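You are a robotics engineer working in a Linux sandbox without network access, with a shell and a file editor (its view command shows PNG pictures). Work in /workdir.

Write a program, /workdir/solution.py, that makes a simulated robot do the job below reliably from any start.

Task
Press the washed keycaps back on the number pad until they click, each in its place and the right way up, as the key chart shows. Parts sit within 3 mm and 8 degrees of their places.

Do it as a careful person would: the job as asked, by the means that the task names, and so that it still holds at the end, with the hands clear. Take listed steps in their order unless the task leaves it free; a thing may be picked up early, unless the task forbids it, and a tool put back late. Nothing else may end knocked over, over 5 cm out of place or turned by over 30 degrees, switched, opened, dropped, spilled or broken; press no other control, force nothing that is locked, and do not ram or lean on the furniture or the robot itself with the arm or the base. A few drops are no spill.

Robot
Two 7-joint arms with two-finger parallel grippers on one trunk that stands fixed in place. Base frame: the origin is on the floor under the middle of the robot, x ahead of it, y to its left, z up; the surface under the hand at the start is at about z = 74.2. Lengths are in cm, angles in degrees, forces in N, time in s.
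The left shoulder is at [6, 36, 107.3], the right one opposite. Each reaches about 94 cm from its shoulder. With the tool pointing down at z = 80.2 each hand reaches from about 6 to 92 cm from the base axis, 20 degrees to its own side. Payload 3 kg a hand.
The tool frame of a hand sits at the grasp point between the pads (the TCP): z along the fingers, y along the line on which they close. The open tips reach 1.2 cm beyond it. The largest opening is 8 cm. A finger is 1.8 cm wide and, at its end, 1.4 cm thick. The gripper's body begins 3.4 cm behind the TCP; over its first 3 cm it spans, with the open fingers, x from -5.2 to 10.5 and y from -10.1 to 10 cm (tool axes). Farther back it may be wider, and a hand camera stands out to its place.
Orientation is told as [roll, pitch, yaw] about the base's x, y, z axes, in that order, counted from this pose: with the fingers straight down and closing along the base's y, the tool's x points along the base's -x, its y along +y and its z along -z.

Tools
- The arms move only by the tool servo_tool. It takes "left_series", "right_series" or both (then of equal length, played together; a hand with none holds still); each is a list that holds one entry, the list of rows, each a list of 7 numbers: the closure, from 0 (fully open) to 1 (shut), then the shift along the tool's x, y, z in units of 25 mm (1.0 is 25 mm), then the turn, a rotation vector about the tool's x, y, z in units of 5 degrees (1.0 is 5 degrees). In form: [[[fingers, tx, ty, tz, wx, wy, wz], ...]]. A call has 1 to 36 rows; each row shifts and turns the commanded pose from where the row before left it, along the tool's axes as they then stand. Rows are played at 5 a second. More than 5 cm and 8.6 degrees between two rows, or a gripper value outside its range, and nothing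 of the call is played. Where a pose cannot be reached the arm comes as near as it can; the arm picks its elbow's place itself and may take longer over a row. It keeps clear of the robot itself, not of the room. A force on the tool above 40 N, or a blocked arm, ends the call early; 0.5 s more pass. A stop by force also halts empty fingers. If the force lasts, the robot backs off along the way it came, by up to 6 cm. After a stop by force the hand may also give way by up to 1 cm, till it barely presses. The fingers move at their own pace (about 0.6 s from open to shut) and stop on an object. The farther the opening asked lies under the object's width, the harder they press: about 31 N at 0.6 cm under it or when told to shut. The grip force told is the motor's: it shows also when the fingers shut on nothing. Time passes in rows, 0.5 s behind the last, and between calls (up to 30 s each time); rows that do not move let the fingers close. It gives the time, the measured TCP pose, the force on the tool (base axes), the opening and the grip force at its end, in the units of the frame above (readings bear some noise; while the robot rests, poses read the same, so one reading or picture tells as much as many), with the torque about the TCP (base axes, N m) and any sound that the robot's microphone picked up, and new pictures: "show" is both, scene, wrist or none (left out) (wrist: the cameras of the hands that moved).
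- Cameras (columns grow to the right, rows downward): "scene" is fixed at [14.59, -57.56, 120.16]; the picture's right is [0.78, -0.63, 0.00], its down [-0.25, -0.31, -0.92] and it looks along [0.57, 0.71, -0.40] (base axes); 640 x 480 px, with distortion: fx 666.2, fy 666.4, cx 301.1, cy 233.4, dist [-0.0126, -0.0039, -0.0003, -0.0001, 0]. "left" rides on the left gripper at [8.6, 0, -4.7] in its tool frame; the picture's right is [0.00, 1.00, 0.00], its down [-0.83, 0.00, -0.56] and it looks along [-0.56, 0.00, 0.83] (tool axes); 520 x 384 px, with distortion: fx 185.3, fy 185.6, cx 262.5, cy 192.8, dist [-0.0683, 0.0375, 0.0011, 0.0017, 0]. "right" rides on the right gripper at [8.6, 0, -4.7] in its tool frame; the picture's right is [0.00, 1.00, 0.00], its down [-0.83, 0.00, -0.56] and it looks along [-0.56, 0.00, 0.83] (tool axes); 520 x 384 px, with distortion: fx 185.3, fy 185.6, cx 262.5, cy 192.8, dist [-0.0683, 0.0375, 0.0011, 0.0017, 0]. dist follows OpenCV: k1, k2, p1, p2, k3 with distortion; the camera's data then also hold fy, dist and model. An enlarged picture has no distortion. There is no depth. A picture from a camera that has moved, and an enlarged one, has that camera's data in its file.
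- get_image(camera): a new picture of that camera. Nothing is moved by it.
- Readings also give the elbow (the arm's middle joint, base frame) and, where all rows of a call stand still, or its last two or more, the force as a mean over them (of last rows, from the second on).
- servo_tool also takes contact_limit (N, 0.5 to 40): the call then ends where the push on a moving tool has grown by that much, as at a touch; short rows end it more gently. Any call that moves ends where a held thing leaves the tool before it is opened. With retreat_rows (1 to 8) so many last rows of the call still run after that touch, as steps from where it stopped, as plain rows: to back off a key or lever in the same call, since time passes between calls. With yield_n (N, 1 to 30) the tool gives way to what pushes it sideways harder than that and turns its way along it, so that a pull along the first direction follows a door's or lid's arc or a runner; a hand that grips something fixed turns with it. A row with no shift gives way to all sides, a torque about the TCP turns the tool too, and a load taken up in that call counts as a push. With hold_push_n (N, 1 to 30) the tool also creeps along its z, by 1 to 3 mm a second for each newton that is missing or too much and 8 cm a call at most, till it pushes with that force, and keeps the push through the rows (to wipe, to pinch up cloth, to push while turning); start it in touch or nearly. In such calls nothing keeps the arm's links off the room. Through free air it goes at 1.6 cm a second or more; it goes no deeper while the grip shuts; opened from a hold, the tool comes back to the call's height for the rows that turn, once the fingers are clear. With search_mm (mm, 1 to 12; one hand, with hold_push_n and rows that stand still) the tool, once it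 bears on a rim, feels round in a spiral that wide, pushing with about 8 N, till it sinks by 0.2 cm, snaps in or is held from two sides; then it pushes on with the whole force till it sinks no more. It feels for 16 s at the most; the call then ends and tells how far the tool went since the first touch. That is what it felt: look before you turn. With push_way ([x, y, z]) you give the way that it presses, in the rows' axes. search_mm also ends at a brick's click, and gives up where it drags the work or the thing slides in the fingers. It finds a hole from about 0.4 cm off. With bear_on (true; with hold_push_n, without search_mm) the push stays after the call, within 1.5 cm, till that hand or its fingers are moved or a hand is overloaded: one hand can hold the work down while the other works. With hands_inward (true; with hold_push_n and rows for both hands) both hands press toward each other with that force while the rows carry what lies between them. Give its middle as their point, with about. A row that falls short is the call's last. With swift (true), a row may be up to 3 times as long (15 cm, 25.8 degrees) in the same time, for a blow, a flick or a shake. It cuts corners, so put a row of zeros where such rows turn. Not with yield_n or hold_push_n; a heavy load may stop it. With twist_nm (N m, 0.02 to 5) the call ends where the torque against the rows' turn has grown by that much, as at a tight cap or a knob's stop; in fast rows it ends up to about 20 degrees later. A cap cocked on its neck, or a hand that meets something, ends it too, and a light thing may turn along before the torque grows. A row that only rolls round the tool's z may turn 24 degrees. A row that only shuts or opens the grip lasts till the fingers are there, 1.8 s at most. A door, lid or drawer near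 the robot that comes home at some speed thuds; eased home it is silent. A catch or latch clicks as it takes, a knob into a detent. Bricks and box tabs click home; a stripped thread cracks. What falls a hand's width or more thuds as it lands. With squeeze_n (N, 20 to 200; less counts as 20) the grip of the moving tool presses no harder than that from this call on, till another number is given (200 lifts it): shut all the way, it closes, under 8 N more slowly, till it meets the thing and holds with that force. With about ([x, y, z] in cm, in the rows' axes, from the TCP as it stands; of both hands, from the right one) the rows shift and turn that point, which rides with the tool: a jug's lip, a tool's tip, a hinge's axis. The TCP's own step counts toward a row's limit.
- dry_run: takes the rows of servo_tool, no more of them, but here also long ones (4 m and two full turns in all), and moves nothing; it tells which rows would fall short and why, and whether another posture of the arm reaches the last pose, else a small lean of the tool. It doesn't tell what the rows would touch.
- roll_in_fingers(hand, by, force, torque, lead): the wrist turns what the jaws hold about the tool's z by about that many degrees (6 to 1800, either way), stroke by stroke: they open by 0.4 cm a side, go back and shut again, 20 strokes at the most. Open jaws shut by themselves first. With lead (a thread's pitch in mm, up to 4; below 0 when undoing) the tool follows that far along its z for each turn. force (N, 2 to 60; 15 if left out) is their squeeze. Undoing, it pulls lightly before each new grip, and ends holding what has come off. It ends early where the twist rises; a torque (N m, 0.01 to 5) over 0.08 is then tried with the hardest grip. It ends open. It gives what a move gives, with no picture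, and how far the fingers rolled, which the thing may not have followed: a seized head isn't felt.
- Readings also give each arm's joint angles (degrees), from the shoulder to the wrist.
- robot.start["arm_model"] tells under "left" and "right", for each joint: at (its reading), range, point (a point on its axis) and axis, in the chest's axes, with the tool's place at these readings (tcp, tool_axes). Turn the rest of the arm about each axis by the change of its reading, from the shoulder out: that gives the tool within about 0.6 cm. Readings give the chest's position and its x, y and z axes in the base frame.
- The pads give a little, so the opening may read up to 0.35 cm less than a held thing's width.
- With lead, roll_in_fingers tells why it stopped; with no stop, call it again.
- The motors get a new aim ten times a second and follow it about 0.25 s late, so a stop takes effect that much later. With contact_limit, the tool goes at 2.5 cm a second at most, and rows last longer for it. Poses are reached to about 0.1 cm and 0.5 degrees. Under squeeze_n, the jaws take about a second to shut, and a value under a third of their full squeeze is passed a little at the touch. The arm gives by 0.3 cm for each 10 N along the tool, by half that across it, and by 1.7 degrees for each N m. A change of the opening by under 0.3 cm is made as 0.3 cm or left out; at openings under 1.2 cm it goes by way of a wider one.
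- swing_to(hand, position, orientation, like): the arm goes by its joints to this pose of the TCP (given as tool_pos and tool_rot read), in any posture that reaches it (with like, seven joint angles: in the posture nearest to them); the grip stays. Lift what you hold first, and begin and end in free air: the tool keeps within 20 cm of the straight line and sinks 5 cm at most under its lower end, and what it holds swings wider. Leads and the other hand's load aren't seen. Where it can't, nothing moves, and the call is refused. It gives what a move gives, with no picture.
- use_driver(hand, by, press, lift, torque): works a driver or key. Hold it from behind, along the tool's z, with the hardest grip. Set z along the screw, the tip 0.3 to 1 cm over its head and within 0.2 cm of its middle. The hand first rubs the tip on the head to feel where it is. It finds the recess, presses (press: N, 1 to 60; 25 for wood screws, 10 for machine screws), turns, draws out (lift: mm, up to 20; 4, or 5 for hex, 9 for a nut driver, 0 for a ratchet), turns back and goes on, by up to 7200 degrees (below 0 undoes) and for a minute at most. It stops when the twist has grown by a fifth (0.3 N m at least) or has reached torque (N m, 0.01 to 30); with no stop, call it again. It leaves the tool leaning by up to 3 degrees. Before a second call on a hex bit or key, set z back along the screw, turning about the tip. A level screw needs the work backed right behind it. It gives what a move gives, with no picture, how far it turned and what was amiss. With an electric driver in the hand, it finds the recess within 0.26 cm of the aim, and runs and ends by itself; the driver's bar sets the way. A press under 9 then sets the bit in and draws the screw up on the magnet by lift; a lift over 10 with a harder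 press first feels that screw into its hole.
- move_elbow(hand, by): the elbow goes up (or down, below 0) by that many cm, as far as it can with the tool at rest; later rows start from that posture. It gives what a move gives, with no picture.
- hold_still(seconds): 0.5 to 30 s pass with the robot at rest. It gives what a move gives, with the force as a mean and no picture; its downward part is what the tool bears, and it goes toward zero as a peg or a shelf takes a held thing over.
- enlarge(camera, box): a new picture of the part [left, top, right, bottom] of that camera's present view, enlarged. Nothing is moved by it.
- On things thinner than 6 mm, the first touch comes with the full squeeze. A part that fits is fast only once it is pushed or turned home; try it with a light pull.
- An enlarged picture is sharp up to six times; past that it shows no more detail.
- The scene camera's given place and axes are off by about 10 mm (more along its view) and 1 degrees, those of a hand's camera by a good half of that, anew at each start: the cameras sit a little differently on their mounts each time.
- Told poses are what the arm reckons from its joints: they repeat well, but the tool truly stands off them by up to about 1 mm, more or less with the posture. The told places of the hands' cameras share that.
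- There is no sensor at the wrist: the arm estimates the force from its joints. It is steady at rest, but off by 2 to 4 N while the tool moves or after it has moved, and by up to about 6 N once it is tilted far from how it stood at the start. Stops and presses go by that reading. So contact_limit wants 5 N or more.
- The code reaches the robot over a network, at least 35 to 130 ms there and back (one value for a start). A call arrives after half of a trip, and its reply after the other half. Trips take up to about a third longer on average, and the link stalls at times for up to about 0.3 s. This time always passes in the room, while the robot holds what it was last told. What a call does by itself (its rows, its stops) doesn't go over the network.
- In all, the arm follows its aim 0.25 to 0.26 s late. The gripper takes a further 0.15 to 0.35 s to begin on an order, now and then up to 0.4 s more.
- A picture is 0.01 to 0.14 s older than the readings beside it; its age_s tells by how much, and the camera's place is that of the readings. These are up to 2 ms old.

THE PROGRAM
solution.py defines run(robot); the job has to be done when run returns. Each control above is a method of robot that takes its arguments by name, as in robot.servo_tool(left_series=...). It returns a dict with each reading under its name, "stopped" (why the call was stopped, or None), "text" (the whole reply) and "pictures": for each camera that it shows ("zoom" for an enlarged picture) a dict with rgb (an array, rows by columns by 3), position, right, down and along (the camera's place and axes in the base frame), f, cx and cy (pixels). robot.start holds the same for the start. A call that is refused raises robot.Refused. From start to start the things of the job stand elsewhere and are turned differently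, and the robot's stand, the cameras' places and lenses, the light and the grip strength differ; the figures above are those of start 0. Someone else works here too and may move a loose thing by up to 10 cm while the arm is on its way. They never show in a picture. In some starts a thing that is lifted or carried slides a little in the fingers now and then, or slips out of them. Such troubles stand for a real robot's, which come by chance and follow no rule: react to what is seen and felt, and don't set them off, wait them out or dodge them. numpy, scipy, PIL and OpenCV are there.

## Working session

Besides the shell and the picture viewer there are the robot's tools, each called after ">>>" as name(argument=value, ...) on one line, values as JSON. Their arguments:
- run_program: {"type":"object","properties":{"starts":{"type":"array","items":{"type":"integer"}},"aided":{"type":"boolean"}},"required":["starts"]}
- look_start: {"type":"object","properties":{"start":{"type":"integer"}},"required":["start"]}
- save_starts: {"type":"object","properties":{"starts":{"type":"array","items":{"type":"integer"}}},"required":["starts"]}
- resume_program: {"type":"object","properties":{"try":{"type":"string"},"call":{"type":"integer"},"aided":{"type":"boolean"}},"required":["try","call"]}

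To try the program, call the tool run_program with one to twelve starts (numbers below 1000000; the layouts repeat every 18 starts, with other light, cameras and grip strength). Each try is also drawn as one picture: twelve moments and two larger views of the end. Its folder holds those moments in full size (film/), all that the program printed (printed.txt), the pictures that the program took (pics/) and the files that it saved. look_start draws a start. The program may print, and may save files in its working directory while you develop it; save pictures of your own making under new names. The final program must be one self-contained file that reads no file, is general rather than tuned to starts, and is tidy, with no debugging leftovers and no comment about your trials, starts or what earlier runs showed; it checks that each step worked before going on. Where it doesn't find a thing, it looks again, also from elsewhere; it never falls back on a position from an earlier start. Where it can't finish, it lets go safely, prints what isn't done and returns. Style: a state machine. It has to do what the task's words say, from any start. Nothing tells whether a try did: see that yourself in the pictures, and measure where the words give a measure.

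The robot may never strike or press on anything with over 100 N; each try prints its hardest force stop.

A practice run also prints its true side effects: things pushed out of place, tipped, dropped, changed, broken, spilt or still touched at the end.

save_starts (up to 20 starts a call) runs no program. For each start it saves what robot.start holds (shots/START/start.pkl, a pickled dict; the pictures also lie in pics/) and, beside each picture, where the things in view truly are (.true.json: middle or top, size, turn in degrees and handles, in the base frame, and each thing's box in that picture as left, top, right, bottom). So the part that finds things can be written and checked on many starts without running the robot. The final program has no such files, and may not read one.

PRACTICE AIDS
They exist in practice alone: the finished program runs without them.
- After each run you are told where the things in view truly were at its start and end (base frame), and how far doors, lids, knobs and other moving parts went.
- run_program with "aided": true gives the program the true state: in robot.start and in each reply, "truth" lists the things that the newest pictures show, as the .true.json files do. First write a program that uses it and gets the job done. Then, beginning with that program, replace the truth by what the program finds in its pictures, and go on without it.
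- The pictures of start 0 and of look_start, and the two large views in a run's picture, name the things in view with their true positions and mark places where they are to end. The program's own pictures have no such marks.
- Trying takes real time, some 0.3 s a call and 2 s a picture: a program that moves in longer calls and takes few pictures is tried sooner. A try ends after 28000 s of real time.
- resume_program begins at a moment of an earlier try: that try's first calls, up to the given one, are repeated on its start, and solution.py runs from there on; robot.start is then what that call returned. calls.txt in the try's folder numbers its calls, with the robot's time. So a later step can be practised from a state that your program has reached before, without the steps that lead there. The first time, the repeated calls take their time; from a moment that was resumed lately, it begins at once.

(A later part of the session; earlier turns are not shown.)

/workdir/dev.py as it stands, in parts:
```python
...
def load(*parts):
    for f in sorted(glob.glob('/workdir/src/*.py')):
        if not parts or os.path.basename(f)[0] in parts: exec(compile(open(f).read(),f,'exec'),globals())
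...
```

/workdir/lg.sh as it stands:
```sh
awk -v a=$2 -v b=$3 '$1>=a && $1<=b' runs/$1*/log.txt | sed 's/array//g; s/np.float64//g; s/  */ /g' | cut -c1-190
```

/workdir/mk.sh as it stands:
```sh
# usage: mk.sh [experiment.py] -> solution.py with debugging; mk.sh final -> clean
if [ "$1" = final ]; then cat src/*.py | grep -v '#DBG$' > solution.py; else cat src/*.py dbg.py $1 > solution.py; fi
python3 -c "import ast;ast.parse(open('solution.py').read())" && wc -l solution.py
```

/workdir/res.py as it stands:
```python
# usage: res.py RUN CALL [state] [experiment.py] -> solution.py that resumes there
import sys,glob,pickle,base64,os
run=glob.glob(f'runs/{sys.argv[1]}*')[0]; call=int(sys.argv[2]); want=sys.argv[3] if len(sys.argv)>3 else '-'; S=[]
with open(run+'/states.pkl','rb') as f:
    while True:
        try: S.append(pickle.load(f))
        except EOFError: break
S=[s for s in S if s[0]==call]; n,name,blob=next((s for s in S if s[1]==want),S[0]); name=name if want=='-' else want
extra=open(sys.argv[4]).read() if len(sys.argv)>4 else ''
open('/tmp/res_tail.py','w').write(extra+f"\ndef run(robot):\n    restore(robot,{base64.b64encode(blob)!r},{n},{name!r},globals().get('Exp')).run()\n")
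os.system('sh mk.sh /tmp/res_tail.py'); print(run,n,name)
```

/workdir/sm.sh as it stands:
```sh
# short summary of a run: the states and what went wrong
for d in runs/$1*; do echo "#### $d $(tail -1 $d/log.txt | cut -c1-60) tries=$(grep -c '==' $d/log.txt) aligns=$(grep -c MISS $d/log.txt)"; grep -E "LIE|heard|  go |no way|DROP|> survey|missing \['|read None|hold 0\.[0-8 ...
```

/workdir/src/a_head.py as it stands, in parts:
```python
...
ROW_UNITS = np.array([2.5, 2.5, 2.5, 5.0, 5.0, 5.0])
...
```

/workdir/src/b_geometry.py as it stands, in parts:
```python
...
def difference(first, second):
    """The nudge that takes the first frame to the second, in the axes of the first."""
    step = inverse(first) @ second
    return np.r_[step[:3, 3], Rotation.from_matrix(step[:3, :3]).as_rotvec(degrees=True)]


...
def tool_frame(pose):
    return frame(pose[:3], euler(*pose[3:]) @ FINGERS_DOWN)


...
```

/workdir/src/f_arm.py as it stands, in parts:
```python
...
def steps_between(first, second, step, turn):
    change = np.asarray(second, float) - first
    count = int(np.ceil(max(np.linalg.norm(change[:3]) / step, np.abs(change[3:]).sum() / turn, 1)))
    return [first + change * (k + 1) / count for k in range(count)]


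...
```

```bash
        """Find the pad anew, by the legends on it or by its bare sliders."""
        room, arm = self.room, self.arm
        if not (self.may(4, "pad") and self.go(arm, room.viewpoint(arm, arm.pad[:3, 3], 24, 20))):
            return self.set_down
        empty = [key for key in KEYS if key not in room.seated]
        fits = [fit_pad(arm.look(apply(guess, corners(PAD_BOX))), guess, [0.3, 0.3, 0.05, 0.1, 0.1, 4],
                        room.seated, empty, (0.3, 0.2, 0.1, 0.06, 0.04))
                for guess in pad_guesses(arm.look(box_around(arm.pad[:3, 3], 13)), arm.pad, room.seated)]
        pad, met = max(fits, key=lambda fit: fit[1])
        note('  regained', [fit[1] for fit in fits], difference(arm.pad, pad))  #DBG
        if met < 2 * LEAST_MET:
            return self.set_down
        shift = pad @ inverse(arm.pad)
        for each in (room, *self.arms):
            each.pad = shift @ each.pad
        return self.carry

    def recover(self):
        """Go on after a step that broke off."""
        if self.lost_at is None or not self.may(3, "recover"):
            return self.finish
        self.arm.lift(3)
        return self.choose if self.held is None else self.set_down

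    # ---- states: the end

    def review(self):
        """See from three sides that every cap is home, and go back once to any that isn't."""
        room = self.room
        views = self.pad_views("five")
        for key in ORDER:
            if key in room.seated and len(views) > 1:
                lie, match = lie_in(views, key)
                note('  REV', key, round(match, 2), lie)  #DBG
                if not (match > FAIR_MATCH and is_home(lie)) and self.may(1, key, "review"):
                    note('  review doubts', key)  #DBG
                    self.plan = Plan(key, self.arm, None, None)
                    if match > FAIR_MATCH and on_stem(lie):
                        return self.press
                    room.seated.remove(key)
                    return self.scrutinise
        return self.finish

    def finish(self):
        """Let go of what is held, take the hands away and tell what is left."""
        left = [key for key in KEYS if key not in self.room.seated]
        print("Not pressed on: " + ", ".join(left) if left else "All keycaps are pressed on.")
        if self.held is not None:
            self.arm.feel_down(raised(self.arm.aim, self.room.table + TIP - self.arm.aim[2]))
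            self.let_go()
        self.arm.lift(3)
        self.park(self.arm)


def run(robot):
    robot = Tap(robot)  #DBG
    Job(robot).run()
EOF
python3 - <<'EOF'
from ed import *
sub('h','''        stopped = arm.feel_down(pose)  #DBG
        note('  set', pose, stopped, arm.pose - pose, 'tilt', round(tilt_of(place)))  #DBG
        arm.feel_down(pose) if 0 else 0  #DBG
''','''        arm.feel_down(pose)
        note('  set', pose, arm.readings['stopped'], arm.pose - pose, 'tilt', round(tilt_of(place)))  #DBG
''')
# constants
sub('a_head','''MOST_PRESS = 30.0  # N
''','''LEAST_HOLD = 0.8  # of the opening with a cap in the fingers
TOUCH, MOST_PRESS = 8.0, 30.0  # N
''')
sub('a_head','''and to follow a known one
''','''and to follow a known one
LEAST_MET = 60  # points of the pad that a picture has to bear out
LEAST_BACKING = 0.13  # by all views, of a cap that lies any way up
STRAY_HEIGHTS = (1.0, 2.9, 4.2)  # of such a cap's face: on the table, on the stems and on the keys
''')
# geometry
sub('g_plan','''def upright(cap):
    return level(cap[:3, 3], heading(cap[:, 0]))


''','')
sub('b_geo','''def nudge(change):''','''def upright(place):
    return level(place[:3, 3], heading(place[:, 0]))


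def nudge(change):''')
sub('b_geo','''def corners(box):''','''def resting(key):
    """A cap on its stem before it is pressed, in the pad's axes."""
    return frame(SLOT[key] + [0, 0, UNSNAPPED])


def corners(box):''')
sub('c_view','first = level(sights[0][:3, 3], heading(sights[0][:, 0]))','first = upright(sights[0])')
# caps
cut('d_caps','def fit_legend(','def legend_guesses(','''def fit_legend(views, key, guess, spread, reaches=(0.15, 0.1, 0.05, 0.03)):
    """The same from the legend alone, for a cap whose outline is lost among other things."""
    def features(view, seen, reach):
        return [face_term(view, seen, reach, LEGENDS[key])]

    place = refine(guess, spread, views, features, reaches)
    return place, np.median([features(view, view.seen(place), 0.03)[0].match for view in views])


''')
open('src/d_caps.py','a').write('''

def pad_guesses(view, before, seated):
    """Frames that the pad may have been moved to, from the legends on it and from its bare sliders."""
    turns = np.arange(-48, 49, 6)
    guesses = [cap @ frame(-SLOT[key] - [0, 0, SEAT])
               for _, key, cap in legend_guesses(view, seated, before @ frame([0, 0, SEAT]), 15, turns)[:3]]
    _, grid = match_grid(view, before[2, 3], heading(before[:, 0]) + turns)
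    return guesses + ([] if grid is None else [level([*grid[:2, 3], before[2, 3]], heading(grid[:, 0]))])


def lie_in(views, key):
    """From views in the pad's axes: the nudge from a cap that rests on its stem to the real one, and the match."""
    guesses = [legend_guesses(view, [key], resting(key), 0.6, range(-16, 17, 8))[0][2] for view in views]
    cap, match = max((fit_legend(views, key, guess, [0.3, 0.3, 0.05 * len(views), 10, 10, 10]) for guess in guesses),
                     key=lambda fit: fit[1])
    return difference(resting(key), cap), match


def on_stem(lie, leeway=1.0):
    return np.linalg.norm(lie[:3]) < 0.25 * leeway and (np.abs(lie[3:]) < np.multiply([4.5, 4.5, 6.5], leeway)).all()


def is_home(lie):
    return on_stem(lie) and UNSNAPPED + lie[2] < SEAT + 0.05
''')
cut('g_plan','def on_stem(','def bite(','')
sub('e_stray','fit_legend(view, key,','fit_legend([view], key,')
open('src/e_stray.py','a').write('''

def rank_strays(views, guesses, room):
    """The fitted guesses for which there is room, with their backing, the best first."""
    fits = [fit_stray(views, guess) for guess in guesses]
    return sorted((fit for fit in fits if room.has_room(fit[1].cap, 0.15)), key=lambda fit: -fit[0])
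''')
# arm
sub('f_arm','''    def press(self, pose):''','''    def feel_down(self, pose):
        """The same from any height, and only until the hand touches something."""
        return (self.aim[2] > pose[2] + 2 and self.move(raised(pose, 1.8), step=1.5, contact_limit=TOUCH)
                or self.ease_down(pose, contact_limit=TOUCH))

    def lift(self, by):
        self.move(raised(self.aim, by), step=1.2, rest=2)

    def holds(self):
        """Whether the shut fingers have something between them."""
        if self.readings["stopped"]:
            self.move(rest=4)
        return self.opening > LEAST_HOLD

    def press(self, pose):''')
sub('f_arm','''    def known_caps(self):''','''    def found(self, key, cap):
        self.loose[key] = cap
        self.spots = [spot for spot in self.spots if apart(spot, middle_of(cap)) > 2]

    def known_caps(self):''')
sub('f_arm','''        return min(self.gap(middle_of(cap)[None]), middle_of(cap)[2] - self.table - 0.3) > -leeway
''','''        middle = middle_of(cap)
        gaps = [box_gaps(middle[None], place, box)[0] for place, box in self.things() if box is not SPOT_BOX]
        return min(*gaps, middle[2] - self.table) > 0.35 - leeway
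''')
# plans
sub('g_plan','''# grip: the tool in the cap's axes; rest: the cap's frame at a stop on the table, if one is planned.
Plan = namedtuple("Plan", "key arm grip rest")''','''# grip: the tool in the cap's axes; rests: frames to set the cap down in, or None if it goes straight to its slot.
Plan = namedtuple("Plan", "key arm grip rests")''')
sub('g_plan','return Plan(key, arm, grip, rest)','return Plan(key, arm, grip, [rest])')
sub('g_plan','''raised(pose, 3), leeway=0.2):
                tried.append(Plan(key, arm, grip, None))''','''raised(pose, LOOK_LIFT), leeway=0.2):
                tried.append(Plan(key, arm, grip, []))''')
sub('g_plan','''def rest_frames(''','''def press_plan(room, arms, key, failures):
    """A plan to press a cap where it lies, if that is nearly straight on its own stem."""
    lie = difference(room.pad @ resting(key), room.loose[key])
    return Plan(key, arms[0], None, None) if failures < 3 and on_stem(lie, 2.5) else None


def rest_frames(''')
sub('/workdir/dbg.py',"if k not in('arms','arm','room','plan','view')}","if k not in('robot','arms','arm','room','plan','view')}\n    d['tries']={tuple(getattr(x,'__name__',x) for x in k):v for k,v in job.tries.items()}")
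sub('/workdir/dbg.py',"    job.__dict__.update(d); job.arm=A[i]; job.room.__dict__.update(room)\n","    job.__dict__.update(d); job.arm=A[i]; job.room.__dict__.update(room)\n    job.tries=Counter({tuple(globals()[x] if str(x).endswith('_plan') else x for x in (k if isinstance(k,tuple) else (k,))):v for k,v in d['tries'].items()})\n    if job.lost_at is None and job.room.pad is not None: job.lost_at=job.room.pad[:3,3]\n")
sub('/workdir/plan1.py','make_plan(room,A,k)','make_plan(room,A,k,0)')
sub('/workdir/plan1.py','p.rest is None','p.rests is None'); sub('/workdir/plan1.py','=p.rest;','=p.rests[0];')
EOF
python3 plan1.py; sh lg.sh 026_start4 95 125; grep -h "DROP" runs/*/log.txt | cut -c1-250
```

```text
0 zer:r0^0.80 poi:r90^0.80 sta:l0^0.80 thr:r0^0.80 six:r0^0.80 fou:l0^0.80 ent:l90^0.80 min:l90^0.80 sla:l90^0.80 one:l0^0.80 fiv:l90^0.80 nin:r0^0.80 sev:r180^0.80 plu:l0^1.11 two:l0^1.11 eig:l180/30>l0^1.11 0.6
1 zer:r0^0.80 poi:r0>r90^0.80 sta:l0^0.80 thr:l0^0.80 six:r0^0.80 fou:l-90^0.80 ent:r90^0.80 min:l-90^0.80 sla:l180>r90^0.80 one:r0^0.80 fiv:l-90^0.80 nin:r0^0.80 sev:l0^0.80 plu:r0^1.11 two:l0^1.11 eig:l0^1.11 0.7
2 zer:r0^0.80 poi:r90^0.80 sta:l90/5s>r0^0.80 thr:r0^0.80 six:r0^0.80 fou:l0^0.80 ent:r90^0.80 min:r-90^0.80 sla:l180>r90^0.80 one:r-90/-5>r0^0.80 fiv:l-90^0.80 nin:r0^0.80 sev:r0^0.80 plu:l0^1.11 two:r0^1.11 eig:l0^1.11 1.0
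3 zer:l0^0.80 poi:l90^0.80 sta:l0/-10>l0^0.80 thr:l0^0.80 six:l0^0.80 fou:l0^0.80 ent:r90^0.80 min:r10>l90^0.80 sla:l160/40>l90^0.80 one:r0^0.80 fiv:l90^0.80 nin:r0^0.80 sev:l0^0.80 plu:l0^1.11 two:l0^1.11 eig:l0^1.11 1.0
4 zer:l-90/30>l0^0.80 poi:r90/35>l90^0.80 sta:l180/8^0.80 thr:l0^0.80 six:r0>l0^0.80 fou:l0^0.80 ent:l0/-5>l90^0.80 min:l90/8^0.80 sla:l90^0.80 one:r150/45>l0^0.80 fiv:l90^0.80 nin:r0>l0^0.80 sev:l0^0.80 plu:l0^1.11 two:l90^1.11 eig:l0^1.11 1.1
5 zer:r0^0.80 poi:r90^0.80 sta:l90/10>l-90^0.80 thr:l0^0.80 six:l0^0.80 fou:l0^0.80 ent:r-90^0.80 min:l-90^0.80 sla:l-90^0.80 one:r180/25>l0^0.80 fiv:l-90^0.80 nin:r0>l0^0.80 sev:r0>l0^0.80 plu:l0^1.11 two:l0^1.11 eig:l0^1.11 0.8
6 zer:l0^0.80 poi:r90^0.80 sta:l0^0.80 thr:l0^0.80 six:r0^0.80 fou:l90/-5>l0^0.80 ent:r90^0.80 min:l90^0.80 sla:l80/30>l90^0.80 one:l0^0.80 fiv:l90^0.80 nin:r0^0.80 sev:l0^0.80 plu:l0^1.11 two:l90^1.11 eig:l0^1.11 0.8
7 zer:l0^0.80 poi:l90^0.80 sta:l180^0.80 thr:l0/-5>l0^0.80 six:l0^0.80 fou:l0^0.80 ent:r90^0.80 min:l90^0.80 sla:l-90^0.80 one:r90/-20>l0^0.80 fiv:l180>l90^0.80 nin:r90>l0^0.80 sev:l0^0.80 plu:l0^1.11 two:l0^1.11 eig:l0^1.11 0.8
8 zer:r0^0.80 poi:r-90^0.80 sta:l-90^0.80 thr:r0^0.80 six:r0^0.80 fou:l0^0.80 ent:r90^0.80 min:l-90^0.80 sla:l0>r90^0.80 one:l90/15>r0^0.80 fiv:l-90^0.80 nin:r180/-5>l0^0.80 sev:r0^0.80 plu:l0^1.11 two:l0^1.11 eig:l80/25>l0^1.11 0.9
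9 zer:r0^0.80 poi:r90^0.80 sta:l0^0.80 thr:r0^0.80 six:r0^0.80 fou:l0^0.80 ent:r90^0.80 min:l90^0.80 sla:r0>r90^0.80 one:r0^0.80 fiv:l90^0.80 nin:r0^0.80 sev:l0^0.80 plu:r0^1.11 two:l0^1.11 eig:l180/-5>r0^1.11 0.7
10 zer:r0^0.80 poi:r90^0.80 sta:l180^0.80 thr:r0^0.80 six:r0^0.80 fou:l0^0.80 ent:r180/-20>r90^0.80 min:l-90^0.80 sla:l90^0.80 one:l90>r0^0.80 fiv:l90^0.80 nin:r80/35>l180^0.80 sev:l0^0.80 plu:l0^1.11 two:l0^1.11 eig:l0^1.11 0.7
11 zer:l0^0.80 poi:r-90/-15>r90^0.80 sta:l0^0.80 thr:r180^0.80 six:r180^0.80 fou:l0^0.80 ent:r0/25>r90^0.80 min:l-90^0.80 sla:l0>l-90^0.80 one:l-90>l0^0.80 fiv:l-90^0.80 nin:r0>l0^0.80 sev:l0^0.80 plu:r0^1.11 two:l0^1.11 eig:l0^1.11 0.8
12 zer:r0^0.80 poi:l90^0.80 sta:l0^0.80 thr:l0^0.80 six:r0^0.80 fou:l0^0.80 ent:r90^0.80 min:l90^0.80 sla:l-90^0.80 one:r0^0.80 fiv:l90^0.80 nin:r0^0.80 sev:l0^0.80 plu:l0^1.11 two:l0^1.11 eig:l0^1.11 0.6
13 zer:r90^0.80 poi:NONE[ 88.1 -14.4] sta:l-90^0.80 thr:r0^0.80 six:r0^0.80 fou:l0^0.80 ent:r90^0.80 min:r90^0.80 sla:r90^0.80 one:r180/15>r0^0.80 fiv:l-90^0.80 nin:r90/-5>r0^0.80 sev:r0^0.80 plu:r0^1.11 two:l0^1.11 eig:l0^1.11 1.0
14 zer:l0^0.80 poi:r-90/-20>l-90^0.80 sta:l0^0.80 thr:l0^0.80 six:r0>l0^0.80 fou:l0^0.80 ent:r180/-10>r90^0.80 min:l-90^0.80 sla:l260/40>l-90^0.80 one:l180/25>l180^0.80 fiv:l-90^0.80 nin:r0>l0^0.80 sev:l0^0.80 plu:l-90^1.11 two:l0^1.11 eig:l180/-20>l-90^1.11 1.0
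15 zer:l-90^0.80 poi:l180>l90^0.80 sta:l0^0.80 thr:r0^0.80 six:l0^0.80 fou:l-90/-20>l0^0.80 ent:r0>l90^0.80 min:l-90^0.80 sla:l90^0.80 one:l90>l0^0.80 fiv:l90^0.80 nin:r0^0.80 sev:l0^0.80 plu:l0^1.11 two:l0^1.11 eig:l0^1.11 0.7
16 zer:l0^0.80 poi:r-90>r90^0.80 sta:l0^0.80 thr:r0^0.80 six:r0^0.80 fou:l0^0.80 ent:r90^0.80 min:r90^0.80 sla:l0>r90^0.80 one:l-90/30>r0^0.80 fiv:l-90^0.80 nin:r0^0.80 sev:r0^0.80 plu:l0^1.11 two:l0^1.11 eig:l180/-5>r0^1.11 0.7
17 zer:l0^0.80 poi:r90^0.80 sta:l0^0.80 thr:r0^0.80 six:r0^0.80 fou:l0^0.80 ent:r90^0.80 min:l-90^0.80 sla:l-90^0.80 one:r180/25>r0^0.80 fiv:r90^0.80 nin:r0^0.80 sev:l0^0.80 plu:l0^1.11 two:l0^1.11 eig:l0^1.11 0.7
 96 grip 3.64 3.64 None
 97 hold 1.0 [ 0. 0.01 0.04 0.04 -0. -0.03] [-0.03 -0.01 1.36 0.06 0. 0.04]
 97 > carry zero t=154
 99 hold 0.99 [-0. -0.01 0. -0.04 0. -0.01] [-0.03 -0.01 1.36 0.1 -0. 0.05]
 99 pad 479 [-0.02 0.02 -0. -0.18 0.1 0.03]
 99 > align zero t=159
101 hold 0.99 [ 0. 0. 0. 0.02 0. -0.04] [-0.03 -0.01 1.36 0.08 0. 0.09]
101 pad 107 [-0.06 0.02 0.02 -0. -0.01 -0.04]
101 MISS 0.8 [ 0.06 0.05 0.03 0.1 -0.19 0.03]
103 hold 0.99 [-0. -0. -0. -0.06 0. 0. ] [-0.03 -0.01 1.36 0.13 -0. 0.09]
103 pad 102 [-0.01 -0. 0.01 -0. -0.01 -0.01]
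103 MISS 0.8 [-0.01 -0.02 -0.04 0.05 -0.18 0.05]
103 > release zero t=164
105 > inspect zero t=168
106 pad 188 [ 0.06 -0. -0.03 0.04 0.02 0.07]
106 LIE 1.0 [-0.13 -0. 0.06 0.12 -8.7 -0.12]
106 > dropped zero t=168
106 DROPPED [73.9 14.95 83.07 0. -0.1 0.1 ] None
120 > finish zero t=195
123 untwist left [-12.7, 12.5, -1.9, 125.0, 0.6, 42.5, -15.0]
293   DROPPED [ 70.13   5.76  80.77   0.1    0.8  -89.8 ] stopped in row 4 (left hand): the held thing left the tool; the commanded pose is now the measured one
387   DROPPED [ 67.74  -1.09  82.31  -0.4   -0.2  -90.  ] None
181   DROPPED [73.02  7.11 81.01 -0.1   0.1   0.2 ] stopped in row 6 (left hand): the held thing left the tool; the commanded pose is now the measured one
105 !! DROP star point turn 0 h 0.5 off [ 0.04 -0.03] OK 1.0 [-0.04  0.01  0.01 -0.14  0.15  0.16]
126 !! DROP minus minus turn 0 h 0.51 off [-0.05 -0.03] OK 1.0 [-0.03  0.   -0.01  0.22 -0.06 -2.61]
137 !! DROP minus minus turn 0 h 0.52 off [-0.09  0.04] OK 0.99 [-0.04 -0.   -0.02  0.2  -0.11  0.03]
148 !! DROP minus minus turn 0 h 0.56 off [-0.13  0.02] OK 0.99 [-0.03 -0.   -0.02  0.17 -0.12 -1.22]
159 !! DROP minus minus turn 0 h 0.51 off [-0.13 -0.03] OK 1.0 [-0.03  0.   -0.03  0.14 -0.24 -2.29]
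170 !! DROP minus minus turn 0 h 0.54 off [-0.18  0.02] FAIL 1.0 [ -0.18   0.06   0.08   0.3  -15.25  -0.18]
196 !! DROP seven one turn 0 h 0.51 off [-0.02  0.08] OK 1.0 [-0.02  0.02 -0.03 -0.23  0.01  0.08]
220 !! DROP four eight turn 0 h 0.5 off [ 0.01  0.02] OK 1.0 [-0.04  0.02  0.   -0.02 -0.26  0.49]
244 !! DROP five six turn 0 h 0.51 off [-0.06  0.03] OK 0.99 [-0.02 -0.02  0.01 -0.3   0.01 -0.11]
 90 !! DROP slash point turn 90 h 1.15 off [ 0.    0.01] OK 1.0 [-0.02 -0.03 -0.02  0.38  0.41 -0.05]
101 !! DROP slash point turn 90 h 1.18 off [ 0.    0.04] OK 1.0 [-0.01 -0.04 -0.01  0.26  0.46  0.29]
112 !! DROP slash point turn 90 h 1.15 off [ 0.02  0.1 ] OK 1.0 [-0.02 -0.03 -0.01  0.5   0.43  0.11]
123 !! DROP slash point turn 90 h 1.2 off [ 0.02  0.12] OK 1.0 [-0.01 -0.01 -0.01  0.42  0.55  2.9 ]
142 !! DROP slash point turn 90 h 1.22 off [-0.01  0.07] OK 1.0 [-0.01 -0.01 -0.02  0.35  0.3   0.21]
155 !! DROP slash point turn 90 h 1.17 off [ 0.03  0.21] FAIL 0.09 [  0.27  -1.27   0.02  -3.37   3.1  -17.42]
192 !! DROP minus one turn 0 h 1.19 off [ 0.02  0.01] OK 1.0 [-0.01  0.01 -0.02  0.21 -0.01  0.08]
207 !! DROP minus one turn 0 h 1.17 off [-0.01  0.07] OK 1.0 [-0.01  0.02 -0.02  0.34 -0.12 -0.19]
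218 !! DROP minus one turn 0 h 1.11 off [ 0.01  0.05] OK 1.0 [-0.01  0.01 -0.01  0.37 -0.08  0.14]
229 !! DROP minus one turn 0 h 1.15 off [-0.02  0.08] OK 1.0 [-0.    0.01 -0.02  0.27 -0.1   0.06]
242 !! DROP minus one turn 0 h 1.2 off [-0.    0.15] OK 1.0 [-0.02  0.02 -0.03  0.33 -0.15  1.64]
253 !! DROP minus one turn 0 h 1.19 off [ 0.02  0.16] OK 1.0 [-0.03  0.03 -0.02  0.3   0.05  1.65]
271 !! DROP seven eight turn 0 h 0.51 off [ 0.    0.02] OK 1.0 [-0.01  0.01 -0.01 -0.24  0.05 -0.2 ]
282 !! DROP seven eight turn 0 h 0.53 off [ 0.02  0.02] OK 1.0 [-0.03  0.   -0.01 -0.25 -0.11 -1.49]
293 !! DROP seven eight turn 0 h 0.46 off [ 0.1  -0.03] FAIL 0.54 [  0.64   0.55   0.   -12.99 -11.58   9.26]
309 !! DROP nine six turn 0 h 0.54 off [-0.   -0.03] OK 0.99 [ 0.   -0.02 -0.02 -0.05 -0.11 -0.8 ]
320 !! DROP nine six turn 0 h 0.5 off [ 0.    0.05] OK 0.99 [-0.02 -0.02 -0.02  0.14 -0.14  0.36]
331 !! DROP nine six turn 0 h 0.49 off [ 0.02  0.09] OK 1.0 [-0.01  0.01 -0.02 -0.11 -0.14  1.69]
342 !! DROP nine six turn 0 h 0.53 off [-0.02  0.12] OK 1.0 [-0.02  0.02 -0.03  0.01 -0.15  1.3 ]
353 !! DROP nine six turn 0 h 0.48 off [-0.03  0.12] FAIL 0.42 [  0.76   0.92  -0.05   6.45  -0.97 -10.04]
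155   DROPPED [  48.94   -4.63   79.75    0.1    -0.2  -173.5 ] stopped in row 4 (left hand): the held thing left the tool; the commanded pose is now the measured one
106   DROPPED [73.9  14.95 83.07  0.   -0.1   0.1 ] None
```

```bash
cd /workdir && grep -l "held thing left" runs/*/log.txt; python3 res.py 026_start4 106 scrutinise
```

```text
runs/016_start1/log.txt
runs/016_start5/log.txt
runs/025_start6/log.txt
1912 solution.py
runs/026_start4 106 scrutinise
```

>>> resume_program(try="026_start4", call=106, aided=true)

```text
start 4: the program ran to its end; ended at 968 s after 478 calls; force stops 2, the hardest at 44 N; side effects: none; picture: runs/030_start4/film.png
truly, at the start (base frame, cm): slash keycap middle [79.5, 25.4, 74.8], turned 26.0 degrees; star keycap middle [72.4, 23.1, 74.8], turned 106.0 degrees; minus keycap middle [69.2, 30.9, 74.8], turned -41.0 degrees; seven keycap middle [67.3, 9.4, 74.8], turned 165.0 degrees; eight keycap middle [79.6, 34.6, 74.8], turned 111.0 degrees; nine keycap middle [73.2, -15.8, 74.8], turned 18.0 degrees; plus keycap middle [53.5, 21.3, 74.6], turned 23.0 degrees; four keycap middle [83.7, 41.2, 74.8], turned -12.0 degrees; five keycap middle [74.5, 33.7, 74.8], turned -117.0 degrees; six keycap middle [82.3, -22.4, 74.8], turned 141.0 degrees; one keycap middle [88.6, -4.5, 74.8], turned 149.0 degrees; two keycap middle [73.7, 28.1, 74.8], turned -133.0 degrees; three keycap middle [67.4, -6.7, 74.8], turned 24.0 degrees; enter keycap middle [77.7, 1.5, 74.8], turned 47.0 degrees; zero keycap middle [86.0, 3.7, 74.8], turned -24.0 degrees; point keycap middle [89.8, -10.3, 74.8], turned -172.0 degrees
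truly, at the end (base frame, cm): slash keycap middle [81.7, 13.9, 76.8], turned 90.0 degrees; star keycap middle [81.7, 12.0, 76.8], turned 90.0 degrees; minus keycap middle [81.7, 10.1, 76.8], turned 90.0 degrees; seven keycap middle [79.8, 15.9, 76.8], turned 90.0 degrees; eight keycap middle [79.8, 13.9, 76.8], turned 90.0 degrees; nine keycap middle [79.8, 12.0, 76.8], turned 90.0 degrees; plus keycap middle [78.9, 10.1, 76.8], turned 90.0 degrees; four keycap middle [77.9, 15.9, 76.8], turned 90.0 degrees; five keycap middle [77.9, 13.9, 76.8], turned 90.0 degrees; six keycap middle [77.9, 12.0, 76.8], turned 90.0 degrees; one keycap middle [88.6, -4.5, 74.8], turned 149.0 degrees; two keycap middle [76.0, 13.9, 76.8], turned 90.0 degrees; three keycap middle [76.0, 12.0, 76.8], turned 92.0 degrees; enter keycap middle [75.1, 10.1, 76.8], turned 90.0 degrees; zero keycap middle [74.1, 14.9, 76.8], turned 89.0 degrees; point keycap middle [74.1, 12.0, 76.8], turned 90.0 degrees
Not pressed on: one
```

```bash
cd /workdir && sh lg.sh 030 106 160; sh sm.sh 030 40; grep -E "==|REV" runs/030*/log.txt | cut -c1-120
```

```text
106 > scrutinise zero t=168
108 pad 204 [ 0.04 -0.02 -0.03 0. 0.04 -0.04]
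110 pad 183 [-0.03 0.01 0.03 0.11 0.06 0.03]
112 pad 195 [ 0.02 0. -0.03 -0.08 -0.07 0.06]
112 scrutiny 3 1.0 [-0.23 -0.01 0.15 0.06 -7.99 -0.04]
112 > choose zero t=179
112 == zero pinch_plan left [ 73.73 14.86 77.61 0. 0. 180.05] []
112 > reach zero t=179
113 > grasp zero t=188
116 heard ['heard: click']
116 down None [ 0. -0.03 -0.02 -0.1 -0.2 0.05]
118 grip 3.67 3.67 None
118 > set_down zero t=197
120 set [ 67.75 14.95 75.58 -0. -10. -0.01] None [-0.01 0.07 0.01 0. -0.1 0.01] tilt 2
123 read zero [ 67.87 14.95 74.17] ('err', ([-0.09, 0.01, -0.08]), (-0.2), 0, 0)
123 > choose zero t=210
123 == zero make_plan left [ 0. 0. 1.38 0. 0. 0. ] None
123 > approach zero t=210
125 read zero [ 67.82 15.01 74.12] ('err', ([-0.06, -0.02, -0.15]), (-0.1), 0, 0)
127 read zero [ 67.84 14.98 74.05] ('err', ([-0.04, -0.02, -0.03]), (-0.1), 0, 0)
127 both 2 [-0.03 0. -0.12] [ 67.85 14.99 74.15] 0.0
127 > grasp zero t=219
130 down None [ 0.02 0.02 -0.01 0. 0. -0.24]
132 grip 3.64 3.64 None
133 hold 1.0 [-0. 0.01 -0. -0.2 -0. -0.07] [-0.02 -0.02 1.36 0.2 -0. 0.07]
133 > carry zero t=228
135 hold 0.99 [ 0. -0. -0. -0.02 -0. 0.01] [-0.02 -0.01 1.36 0.21 -0. 0.06]
135 pad 362 [-0.03 -0.01 0.04 -0.01 -0. -0.14]
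135 > align zero t=234
137 hold 1.0 [-0. -0. -0. -0.01 0. -0.01] [-0.02 -0.01 1.36 0.22 -0. 0.07]
137 pad 69 [-0.02 0.04 -0.03 -0. 0. -0.04]
137 MISS 0.8 [-0.02 0.02 0.03 -0.21 0.18 0.03]
137 > release zero t=237
139 > inspect zero t=241
140 pad 146 [ 0.04 -0.02 -0.01 0.02 0.02 0.13]
140 LIE 1.0 [-0.01 -0. -0.05 0.02 0.06 -0.83]
140 > press zero t=241
143 push 0.7 [-5. 1.4 7.3] [ 0. 0.] [ 0.03 -0.03 -0.24 -0.8 0.16 -0.33] ['heard: click'] None
144 push 1.05 [-1.7 0.4 9.7] [-0.2 0.06] [-0. -0.01 -0.37 -1.2 -0.04 -0.13] ['heard: snap'] None
145 > choose zero t=249
145 == point make_plan right [ 0. 0. 1.68 -0. 35. 90. ] [ 67.85 14.95]
145 > approach point t=249
147 untwist left [-12.4, 12.5, -2.2, 124.9, 0.7, 42.7, -15.1]
149 read point [ 89.7 -10.34 74.05] ('err', ([-0.01, -0.09, -0.21]), (0.1), 0, 0)
151 read point [ 89.78 -10.39 73.99] ('err', ([-0.01, -0.1 , -0.11]), (0.3), 0, 0)
151 both 2 [ 0. 0.02 -0.1 ] [ 89.78 -10.39 74.06] 0.0
151 > grasp point t=264
154 down None [ 0.02 -0.03 0.03 0.1 -0. -0.17]
156 grip 1.68 1.68 None
156 > set_down point t=273
158 set [ 67.87 14.95 75.93 0. 35. 179.99] None [ 0.01 0.01 -0.02 0.1 0.3 -0.29] tilt 0
#### runs/030_start4 582 > finish eight t=961 tries=34 aligns=21
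116 heard ['heard: click']
377 go right [ 88.64 -4.55 80.54 0. 50. 209.12] [-5.9 -3.07 1.11 0.1 -0.1 0.08] None
378 go right [ 82. -8.25 81.78 0. 40. 209.12] [ 0.63 0.49 -0.15 0.2 9. 0.08] None
380 go right [ 88.13 -4.88 80.6 0. 40. 209.14] [-5.48 -2.89 1.07 0.2 9. 0.16] None
383 go right [ 88.66 -4.58 80.56 -0. 50. 209.16] [-5.88 -3.2 1.16 0. -0.1 0.04] None
384 go right [ 82.02 -8.28 81.8 0. 40. 209.16] [ 0.63 0.34 -0.01 0. 8.9 -0.06] None
386 go right [ 88.1 -4.88 80.59 0. 40. 209.17] [-5.44 -3.07 1.21 0.1 8.9 0.03] None
387 go right [ 82.51 -8. 81.78 0. 45. 209.17] [ 0.2 -0.13 0.16 -0. 3.7 -0.47] None
389 go right [ 88.65 -4.59 80.58 0. 45. 209.21] [-5.94 -3.53 1.35 0.1 3.7 -0.51] None
392 go right [ 88.63 -4.58 80.54 -0. 50. 209.18] [-5.78 -3.21 1.16 0. 0.2 0.02] None
395 go right [ 88.64 -4.58 80.53 0. 50. 209.21] [-5.8 -3.22 1.12 0.4 -0.2 0.29] None
398 go right [ 88.63 -4.57 80.53 0. 50. 209.11] [-5.78 -3.3 1.15 -0.1 0. -0.01] None
401 go right [ 88.64 -4.59 80.55 0. 50. 209.16] [-5.77 -3.16 1.19 -0.2 0.1 -0.16] None
404 go right [ 88.63 -4.56 80.52 -0. 50. 209.26] [-5.8 -3.32 1.09 -0.1 0. -0.16] None
407 go right [ 88.65 -4.56 80.53 0. 50. 209.11] [-5.79 -3.19 1.22 -0.2 0.1 -0.11] None
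408 go right [ 82.01 -8.26 81.77 0. 40. 209.11] [ 0.72 0.42 0. 0.5 9.2 0.39] None
410 go right [ 88.12 -4.88 80.6 0. 40. 209.19] [-5.39 -2.95 1.16 0.5 9.2 0.31] None
435 go right [ 75.29 -22.48 81.46 0. 0. -72.14] [ 0.59 -3.28 -5.06 -21.7 35.1 -150.26] stopped in row 6 (right hand): the force on
527 read None [ 73.64 28.05 74.15] 
527 > seek two t=869
576 > review eight t=950
112 == zero pinch_plan left [  73.73   14.86   77.61    0.      0.    180.05] []
123 == zero make_plan left [ 0.    0.    1.38  0.    0.    0.  ] None
145 == point make_plan right [ 0.    0.    1.68 -0.   35.   90.  ] [ 67.85  14.95]
161 == point make_plan left [  0.     0.     1.38   0.     0.    90.  ] None
186 == star make_plan left [ 0.    0.    1.38  0.    0.    0.  ] None
211 == three make_plan left [ 0.    0.    1.38  0.    0.    0.  ] None
232 == six make_plan right [ 0.    0.    1.38  0.    0.    0.  ] [ 65.85  14.95]
245 == six make_plan left [ 0.    0.    1.38  0.    0.    0.  ] None
269 == four make_plan left [ 0.    0.    1.38  0.    0.    0.  ] None
291 == enter make_plan left [ 0.    0.    1.45  0.   -5.    0.  ] [ 77.85   2.95]
303 == enter make_plan left [ -0.    -0.     1.38   0.     0.   -90.  ] None
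326 == minus make_plan left [  0.     0.     1.49   0.     8.    90.  ] None
351 == slash make_plan left [  0.     0.     1.38   0.     0.    90.  ] None
372 == one make_plan right [ -0.     0.     1.64   0.    50.   150.  ] [ 67.85  14.95]
377 == one make_plan right [ -0.52   0.3    1.68   0.    40.   150.  ] [ 67.85  14.95]
380 == one make_plan right [ -0.     0.     1.64   0.    50.   150.  ] [ 67.85  14.95]
383 == one make_plan right [ -0.52   0.3    1.68   0.    40.   150.  ] [ 67.85  14.95]
386 == one make_plan right [ -0.     0.     1.66   0.    45.   150.  ] [ 67.85  14.95]
389 == one make_plan right [ -0.     0.     1.64   0.    50.   150.  ] [ 67.85  14.95]
392 == one make_plan right [ -0.     0.     1.64   0.    50.   150.  ] [ 67.85  14.95]
395 == one make_plan right [ -0.     0.     1.64   0.    50.   150.  ] [ 67.85  14.95]
398 == one make_plan right [ -0.     0.     1.64   0.    50.   150.  ] [ 67.85  14.95]
401 == one make_plan right [ -0.     0.     1.64   0.    50.   150.  ] [ 67.85  14.95]
404 == one make_plan right [ -0.     0.     1.64   0.    50.   150.  ] [ 67.85  14.95]
407 == one make_plan right [ -0.52   0.3    1.68   0.    40.   150.  ] [ 67.85  14.95]
410 == five make_plan left [  0.     0.     1.38   0.     0.    90.  ] None
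433 == nine make_plan right [ 0.    0.    1.38  0.    0.    0.  ] [ 73.85   2.95]
435 == nine make_plan right [ 0.    0.    1.38  0.    0.    0.  ] [ 73.85   2.95]
452 == nine make_plan left [ 0.    0.    1.38  0.    0.    0.  ] None
475 == seven make_plan left [ 0.    0.    1.38  0.    0.    0.  ] None
500 == plus make_plan left [ 0.    0.    1.38  0.    0.    0.  ] None
525 == two make_plan left [  0.     0.     1.38   0.     0.    90.  ] None
530 == two make_plan left [  0.     0.     1.38   0.     0.    90.  ] None
555 == eight make_plan left [ 0.    0.    1.38  0.    0.    0.  ] None
582   REV zero 1.0 [-0.    0.   -0.17  0.26  0.2  -0.93]
582   REV point 0.99 [-0.   -0.   -0.17 -0.18  0.25  0.38]
582   REV star 0.99 [ 0.01 -0.   -0.17 -0.1  -0.19  0.31]
582   REV three 1.0 [-0.   -0.01 -0.16 -0.44  0.18  1.9 ]
582   REV six 1.0 [ 0.   -0.   -0.16 -0.11 -0.13  0.23]
582   REV four 1.0 [ 0.01  0.01 -0.16  0.29 -0.15 -0.52]
582   REV enter 0.99 [ 0.01  0.   -0.17 -0.13 -0.45  0.16]
582   REV minus 0.99 [ 0.    0.01 -0.17  0.2   0.    0.17]
582   REV slash 0.99 [-0.03 -0.   -0.16 -0.13  0.87 -0.02]
582   REV five 0.98 [-0.02 -0.01 -0.15 -0.66  0.67 -0.24]
582   REV nine 1.0 [ 0.01 -0.   -0.16  0.01 -0.15 -0.36]
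582   REV seven 1.0 [ 0.    0.   -0.16  0.05 -0.08  0.34]
582   REV plus 1.0 [-0.    0.   -0.16 -0.12 -0.12  0.05]
582   REV two 1.0 [-0.    0.   -0.17  0.26 -0.11 -0.15]
582   REV eight 1.0 [ 0.01 -0.   -0.16  0.03 -0.29 -0.29]
```

```bash
cd /workdir && sh lg.sh 030 370 380; sh lg.sh 030 430 440; sed -n '372,380p;433,437p' runs/030*/calls.txt | cut -c1-300; python3 -c "
import pickle,numpy as np
s=pickle.load(open('shots/4/start.pkl','rb')); m=s['arm_model']
for k in m:
  print(k); 
  for a,b in m[k].items(): print(' ',a,b)
"; cat > x5.py <<'EOF'
class Exp(Job):
    def run(self):
        arm=self.arms[1]; r=self.robot.hold_still(seconds=.5); arm.readings=r
        print(r['text'])
        goal=np.array([88.64,-4.55,80.54,0,50,209.12])
        track=[arm.aim]+steps_between(arm.aim,goal,4,8)
        frames=[tool_frame(p) for p in track]
        rows=[[0,*(difference(*pair)/ROW_UNITS).tolist()] for pair in zip(frames,frames[1:])]
        d=self.robot.dry_run(right_series=[rows]); print(d.keys()); print(d['text'])
EOF
python3 res.py 030 377 - x5.py
```

```text
370 push 1.05 [-3.7 1.9 12.5] [-0.14 0.07] [ 0.05 -0.01 -0.26 -1.41 0.17 0.12] [] None
371 push 1.4 [-2.5 1. 13.4] [-0.29 0.15] [-0.01 0.02 -0.4 -1.81 0.27 0.02] ['heard: snap'] None
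372 > choose slash t=624
372 == one make_plan right [ -0. 0. 1.64 0. 50. 150. ] [ 67.85 14.95]
372 > approach one t=624
376 read one [88.54 -4.44 73.97] ('err', ([ 0.04, -0.05, -0.1 ]), (0.1), 0, 0)
377 go right [ 88.64 -4.55 80.54 0. 50. 209.12] [-5.9 -3.07 1.11 0.1 -0.1 0.08] None
377 > choose one t=638
377 == one make_plan right [ -0.52 0.3 1.68 0. 40. 150. ] [ 67.85 14.95]
377 > approach one t=638
378 go right [ 82. -8.25 81.78 0. 40. 209.12] [ 0.63 0.49 -0.15 0.2 9. 0.08] None
379 read one [88.64 -4.55 74.1 ] ('err', ([ 0.06, -0.09, -0.08]), (0.1), 0, 0)
380 go right [ 88.13 -4.88 80.6 0. 40. 209.14] [-5.48 -2.89 1.07 0.2 9. 0.16] None
380 > choose one t=640
380 == one make_plan right [ -0. 0. 1.64 0. 50. 150. ] [ 67.85 14.95]
380 > approach one t=640
431 push 0.7 [-1.5 1.7 8.1] [ 0. 0.] [ 0.06 0.01 -0.22 -0.52 0.15 0.16] ['heard: click'] None
432 push 1.05 [-2.3 1.3 10.2] [-0.06 0.07] [ 0.05 0.03 -0.34 -0.82 0.25 0.06] ['heard: snap'] None
433 > choose five t=707
433 == nine make_plan right [ 0. 0. 1.38 0. 0. 0. ] [ 73.85 2.95]
433 > approach nine t=707
435 go right [ 75.29 -22.48 81.46 0. 0. -72.14] [ 0.59 -3.28 -5.06 -21.7 35.1 -150.26] stopped in row 6 (right hand): the force on the tool passed its limit at 43 N (the readings are from af
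435 > choose nine t=712
435 == nine make_plan right [ 0. 0. 1.38 0. 0. 0. ] [ 73.85 2.95]
435 > approach nine t=712
438 untwist right [-37.3, 50.9, 46.5, 112.2, -18.8, 60.3, -91.1]
440 read nine [ 73.14 -15.82 74.08] ('err', ([-0.05, -0.03, -0.2 ]), (-0.2), 0, 0)
372 624.2 s servo_tool
373 627.8 s servo_tool
374 635.8 s servo_tool
375 637.4 s servo_tool
376 637.5 s enlarge
377 638.4 s servo_tool
378 639.5 s servo_tool
379 639.7 s enlarge
380 640.5 s servo_tool
433 707.0 s servo_tool
434 710.5 s servo_tool
435 712.1 s servo_tool
436 718.8 s servo_tool
437 720.1 s servo_tool
left
  at [2.07, -16.26, 3.46, 133.55, 1.08, 62.73, 4.86]
  range [[-164.0, 164.0], [-99.0, 99.0], [-164.0, 164.0], [6.0, 174.0], [-164.0, 164.0], [-33.0, 179.0], [-209.0, 119.0]]
  point [[6.0, 36.0, 0.0], [6.0, 36.0, 0.0], [-2.84, 36.32, 30.34], [5.04, 35.54, 32.64], [42.8, 32.15, 22.35], [42.8, 32.15, 22.35], [51.55, 31.4, 11.64]]
  axis [[0.0, 0.0, -1.0], [0.0362, 0.9993, 0.0], [0.2797, -0.0101, -0.96], [0.094, 0.9954, 0.0169], [-0.8853, 0.0758, 0.4589], [0.0853, 0.9964, 0.0001], [0.0008, -0.0001, 1.0]]
  slides [False, False, False, False, False, False, False]
  tcp [51.55, 31.4, 1.64]
  tool_axes [[-1.0, 0.0006, 0.0008], [0.0006, 1.0, 0.0001], [-0.0008, 0.0001, -1.0]]
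right
  at [9.51, 4.06, 5.33, 126.38, -0.49, 49.67, 15.13]
  range [[-164.0, 164.0], [-99.0, 99.0], [-164.0, 164.0], [6.0, 174.0], [-164.0, 164.0], [-33.0, 179.0], [-209.0, 119.0]]
  point [[6.0, -36.0, 0.0], [6.0, -36.0, 0.0], [8.21, -35.63, 31.52], [16.16, -33.52, 30.94], [49.56, -24.55, 12.32], [49.56, -24.55, 12.32], [58.04, -22.26, 1.61]]
  axis [[0.0, 0.0, 1.0], [-0.1652, 0.9863, 0.0], [0.0699, 0.0117, 0.9975], [-0.2558, 0.9667, 0.0066], [0.7349, 0.1989, -0.6484], [-0.2612, 0.9653, 0.0], [-0.0016, -0.0004, -1.0]]
  slides [False, False, False, False, False, False, False]
  tcp [58.03, -22.26, -8.39]
  tool_axes [[-1.0, -0.0002, 0.0016], [-0.0002, 1.0, -0.0004], [-0.0016, -0.0004, -1.0]]
1921 solution.py
runs/030_start4 377 choose
```

>>> resume_program(try="030_start4", call=377)

```text
start 4: the program ran to its end; ended at 640 s after 2 calls; force stops 0; side effects: none; picture: runs/031_start4/film.png
truly, at the start (base frame, cm): slash keycap middle [79.5, 25.4, 74.8], turned 26.0 degrees; star keycap middle [72.4, 23.1, 74.8], turned 106.0 degrees; minus keycap middle [69.2, 30.9, 74.8], turned -41.0 degrees; seven keycap middle [67.3, 9.4, 74.8], turned 165.0 degrees; eight keycap middle [79.6, 34.6, 74.8], turned 111.0 degrees; nine keycap middle [73.2, -15.8, 74.8], turned 18.0 degrees; plus keycap middle [53.5, 21.3, 74.6], turned 23.0 degrees; four keycap middle [83.7, 41.2, 74.8], turned -12.0 degrees; five keycap middle [74.5, 33.7, 74.8], turned -117.0 degrees; six keycap middle [82.3, -22.4, 74.8], turned 141.0 degrees; one keycap middle [88.6, -4.5, 74.8], turned 149.0 degrees; two keycap middle [73.7, 28.1, 74.8], turned -133.0 degrees; three keycap middle [67.4, -6.7, 74.8], turned 24.0 degrees; enter keycap middle [77.7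, 1.5, 74.8], turned 47.0 degrees; zero keycap middle [86.0, 3.7, 74.8], turned -24.0 degrees; point keycap middle [89.8, -10.3, 74.8], turned -172.0 degrees
truly, at the end (base frame, cm): slash keycap middle [81.7, 14.0, 76.8], turned 90.0 degrees; star keycap middle [81.7, 12.0, 76.8], turned 90.0 degrees; minus keycap middle [81.7, 10.1, 76.8], turned 90.0 degrees; seven keycap middle [67.3, 9.4, 74.8], turned 165.0 degrees; eight keycap middle [79.6, 34.6, 74.8], turned 111.0 degrees; nine keycap middle [73.2, -15.8, 74.8], turned 18.0 degrees; plus keycap middle [53.5, 21.3, 74.6], turned 23.0 degrees; four keycap middle [77.9, 15.9, 76.8], turned 90.0 degrees; five keycap middle [74.5, 33.7, 74.8], turned -117.0 degrees; six keycap middle [77.9, 12.0, 76.8], turned 90.0 degrees; one keycap middle [88.6, -4.5, 74.8], turned 149.0 degrees; two keycap middle [78.3, 30.7, 74.8], turned -133.0 degrees; three keycap middle [76.0, 12.0, 76.8], turned 92.0 degrees; enter keycap middle [75.1, 10.1, 76.8], turned 90.0 degrees; zero keycap middle [74.1, 14.9, 76.8], turned 89.0 degrees; point keycap middle [74.1, 12.0, 76.8], turned 90.0 degrees
clock: 639.5
left_tool_pos: [60.07, 50.03, 93.02]
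left_tool_rot: [0.0, 0.0, -0.2]
left_ft_force: [1.4, -0.7, 0.3]
left_mean force: [1.45, -0.73, 0.26]
left_ft_torque: [0.12, 0.29, -0.11]
left_opening: 7.98
left_gripper_force: 0.0
left_joint angles: [5.6, 13.5, -20.4, 124.6, 6.9, 42.9, -19.5]
left_elbow: [21.09, 37.39, 136.2]
right_tool_pos: [82.74, -7.63, 81.65]
right_tool_rot: [0.2, 49.9, -150.7]
right_ft_force: [1.2, 0.6, -0.9]
right_mean force: [1.19, 0.61, -0.86]
right_ft_torque: [0.0, 0.0, 0.02]
right_opening: 3.05
right_gripper_force: 0.0
right_joint angles: [23.3, 76.1, -27.8, 44.2, -100.2, -26.8, -64.7]
right_elbow: [37.3, -26.69, 107.79]
chest position: [-0.0, -0.0, 107.3]
chest axes: [[1.0, 0.0, 0.0], [0.0, 1.0, 0.0], [0.0, 0.0, 1.0]]
dict_keys(['stopped', 'text', 'right hand would fall short', 'pictures'])
right hand would fall short: row 1, 2 (row 1: joint 6 at its end (1 is at the shoulder); short by 3.1 cm and 0.0 degrees; another posture of the arm reaches the last pose)
```

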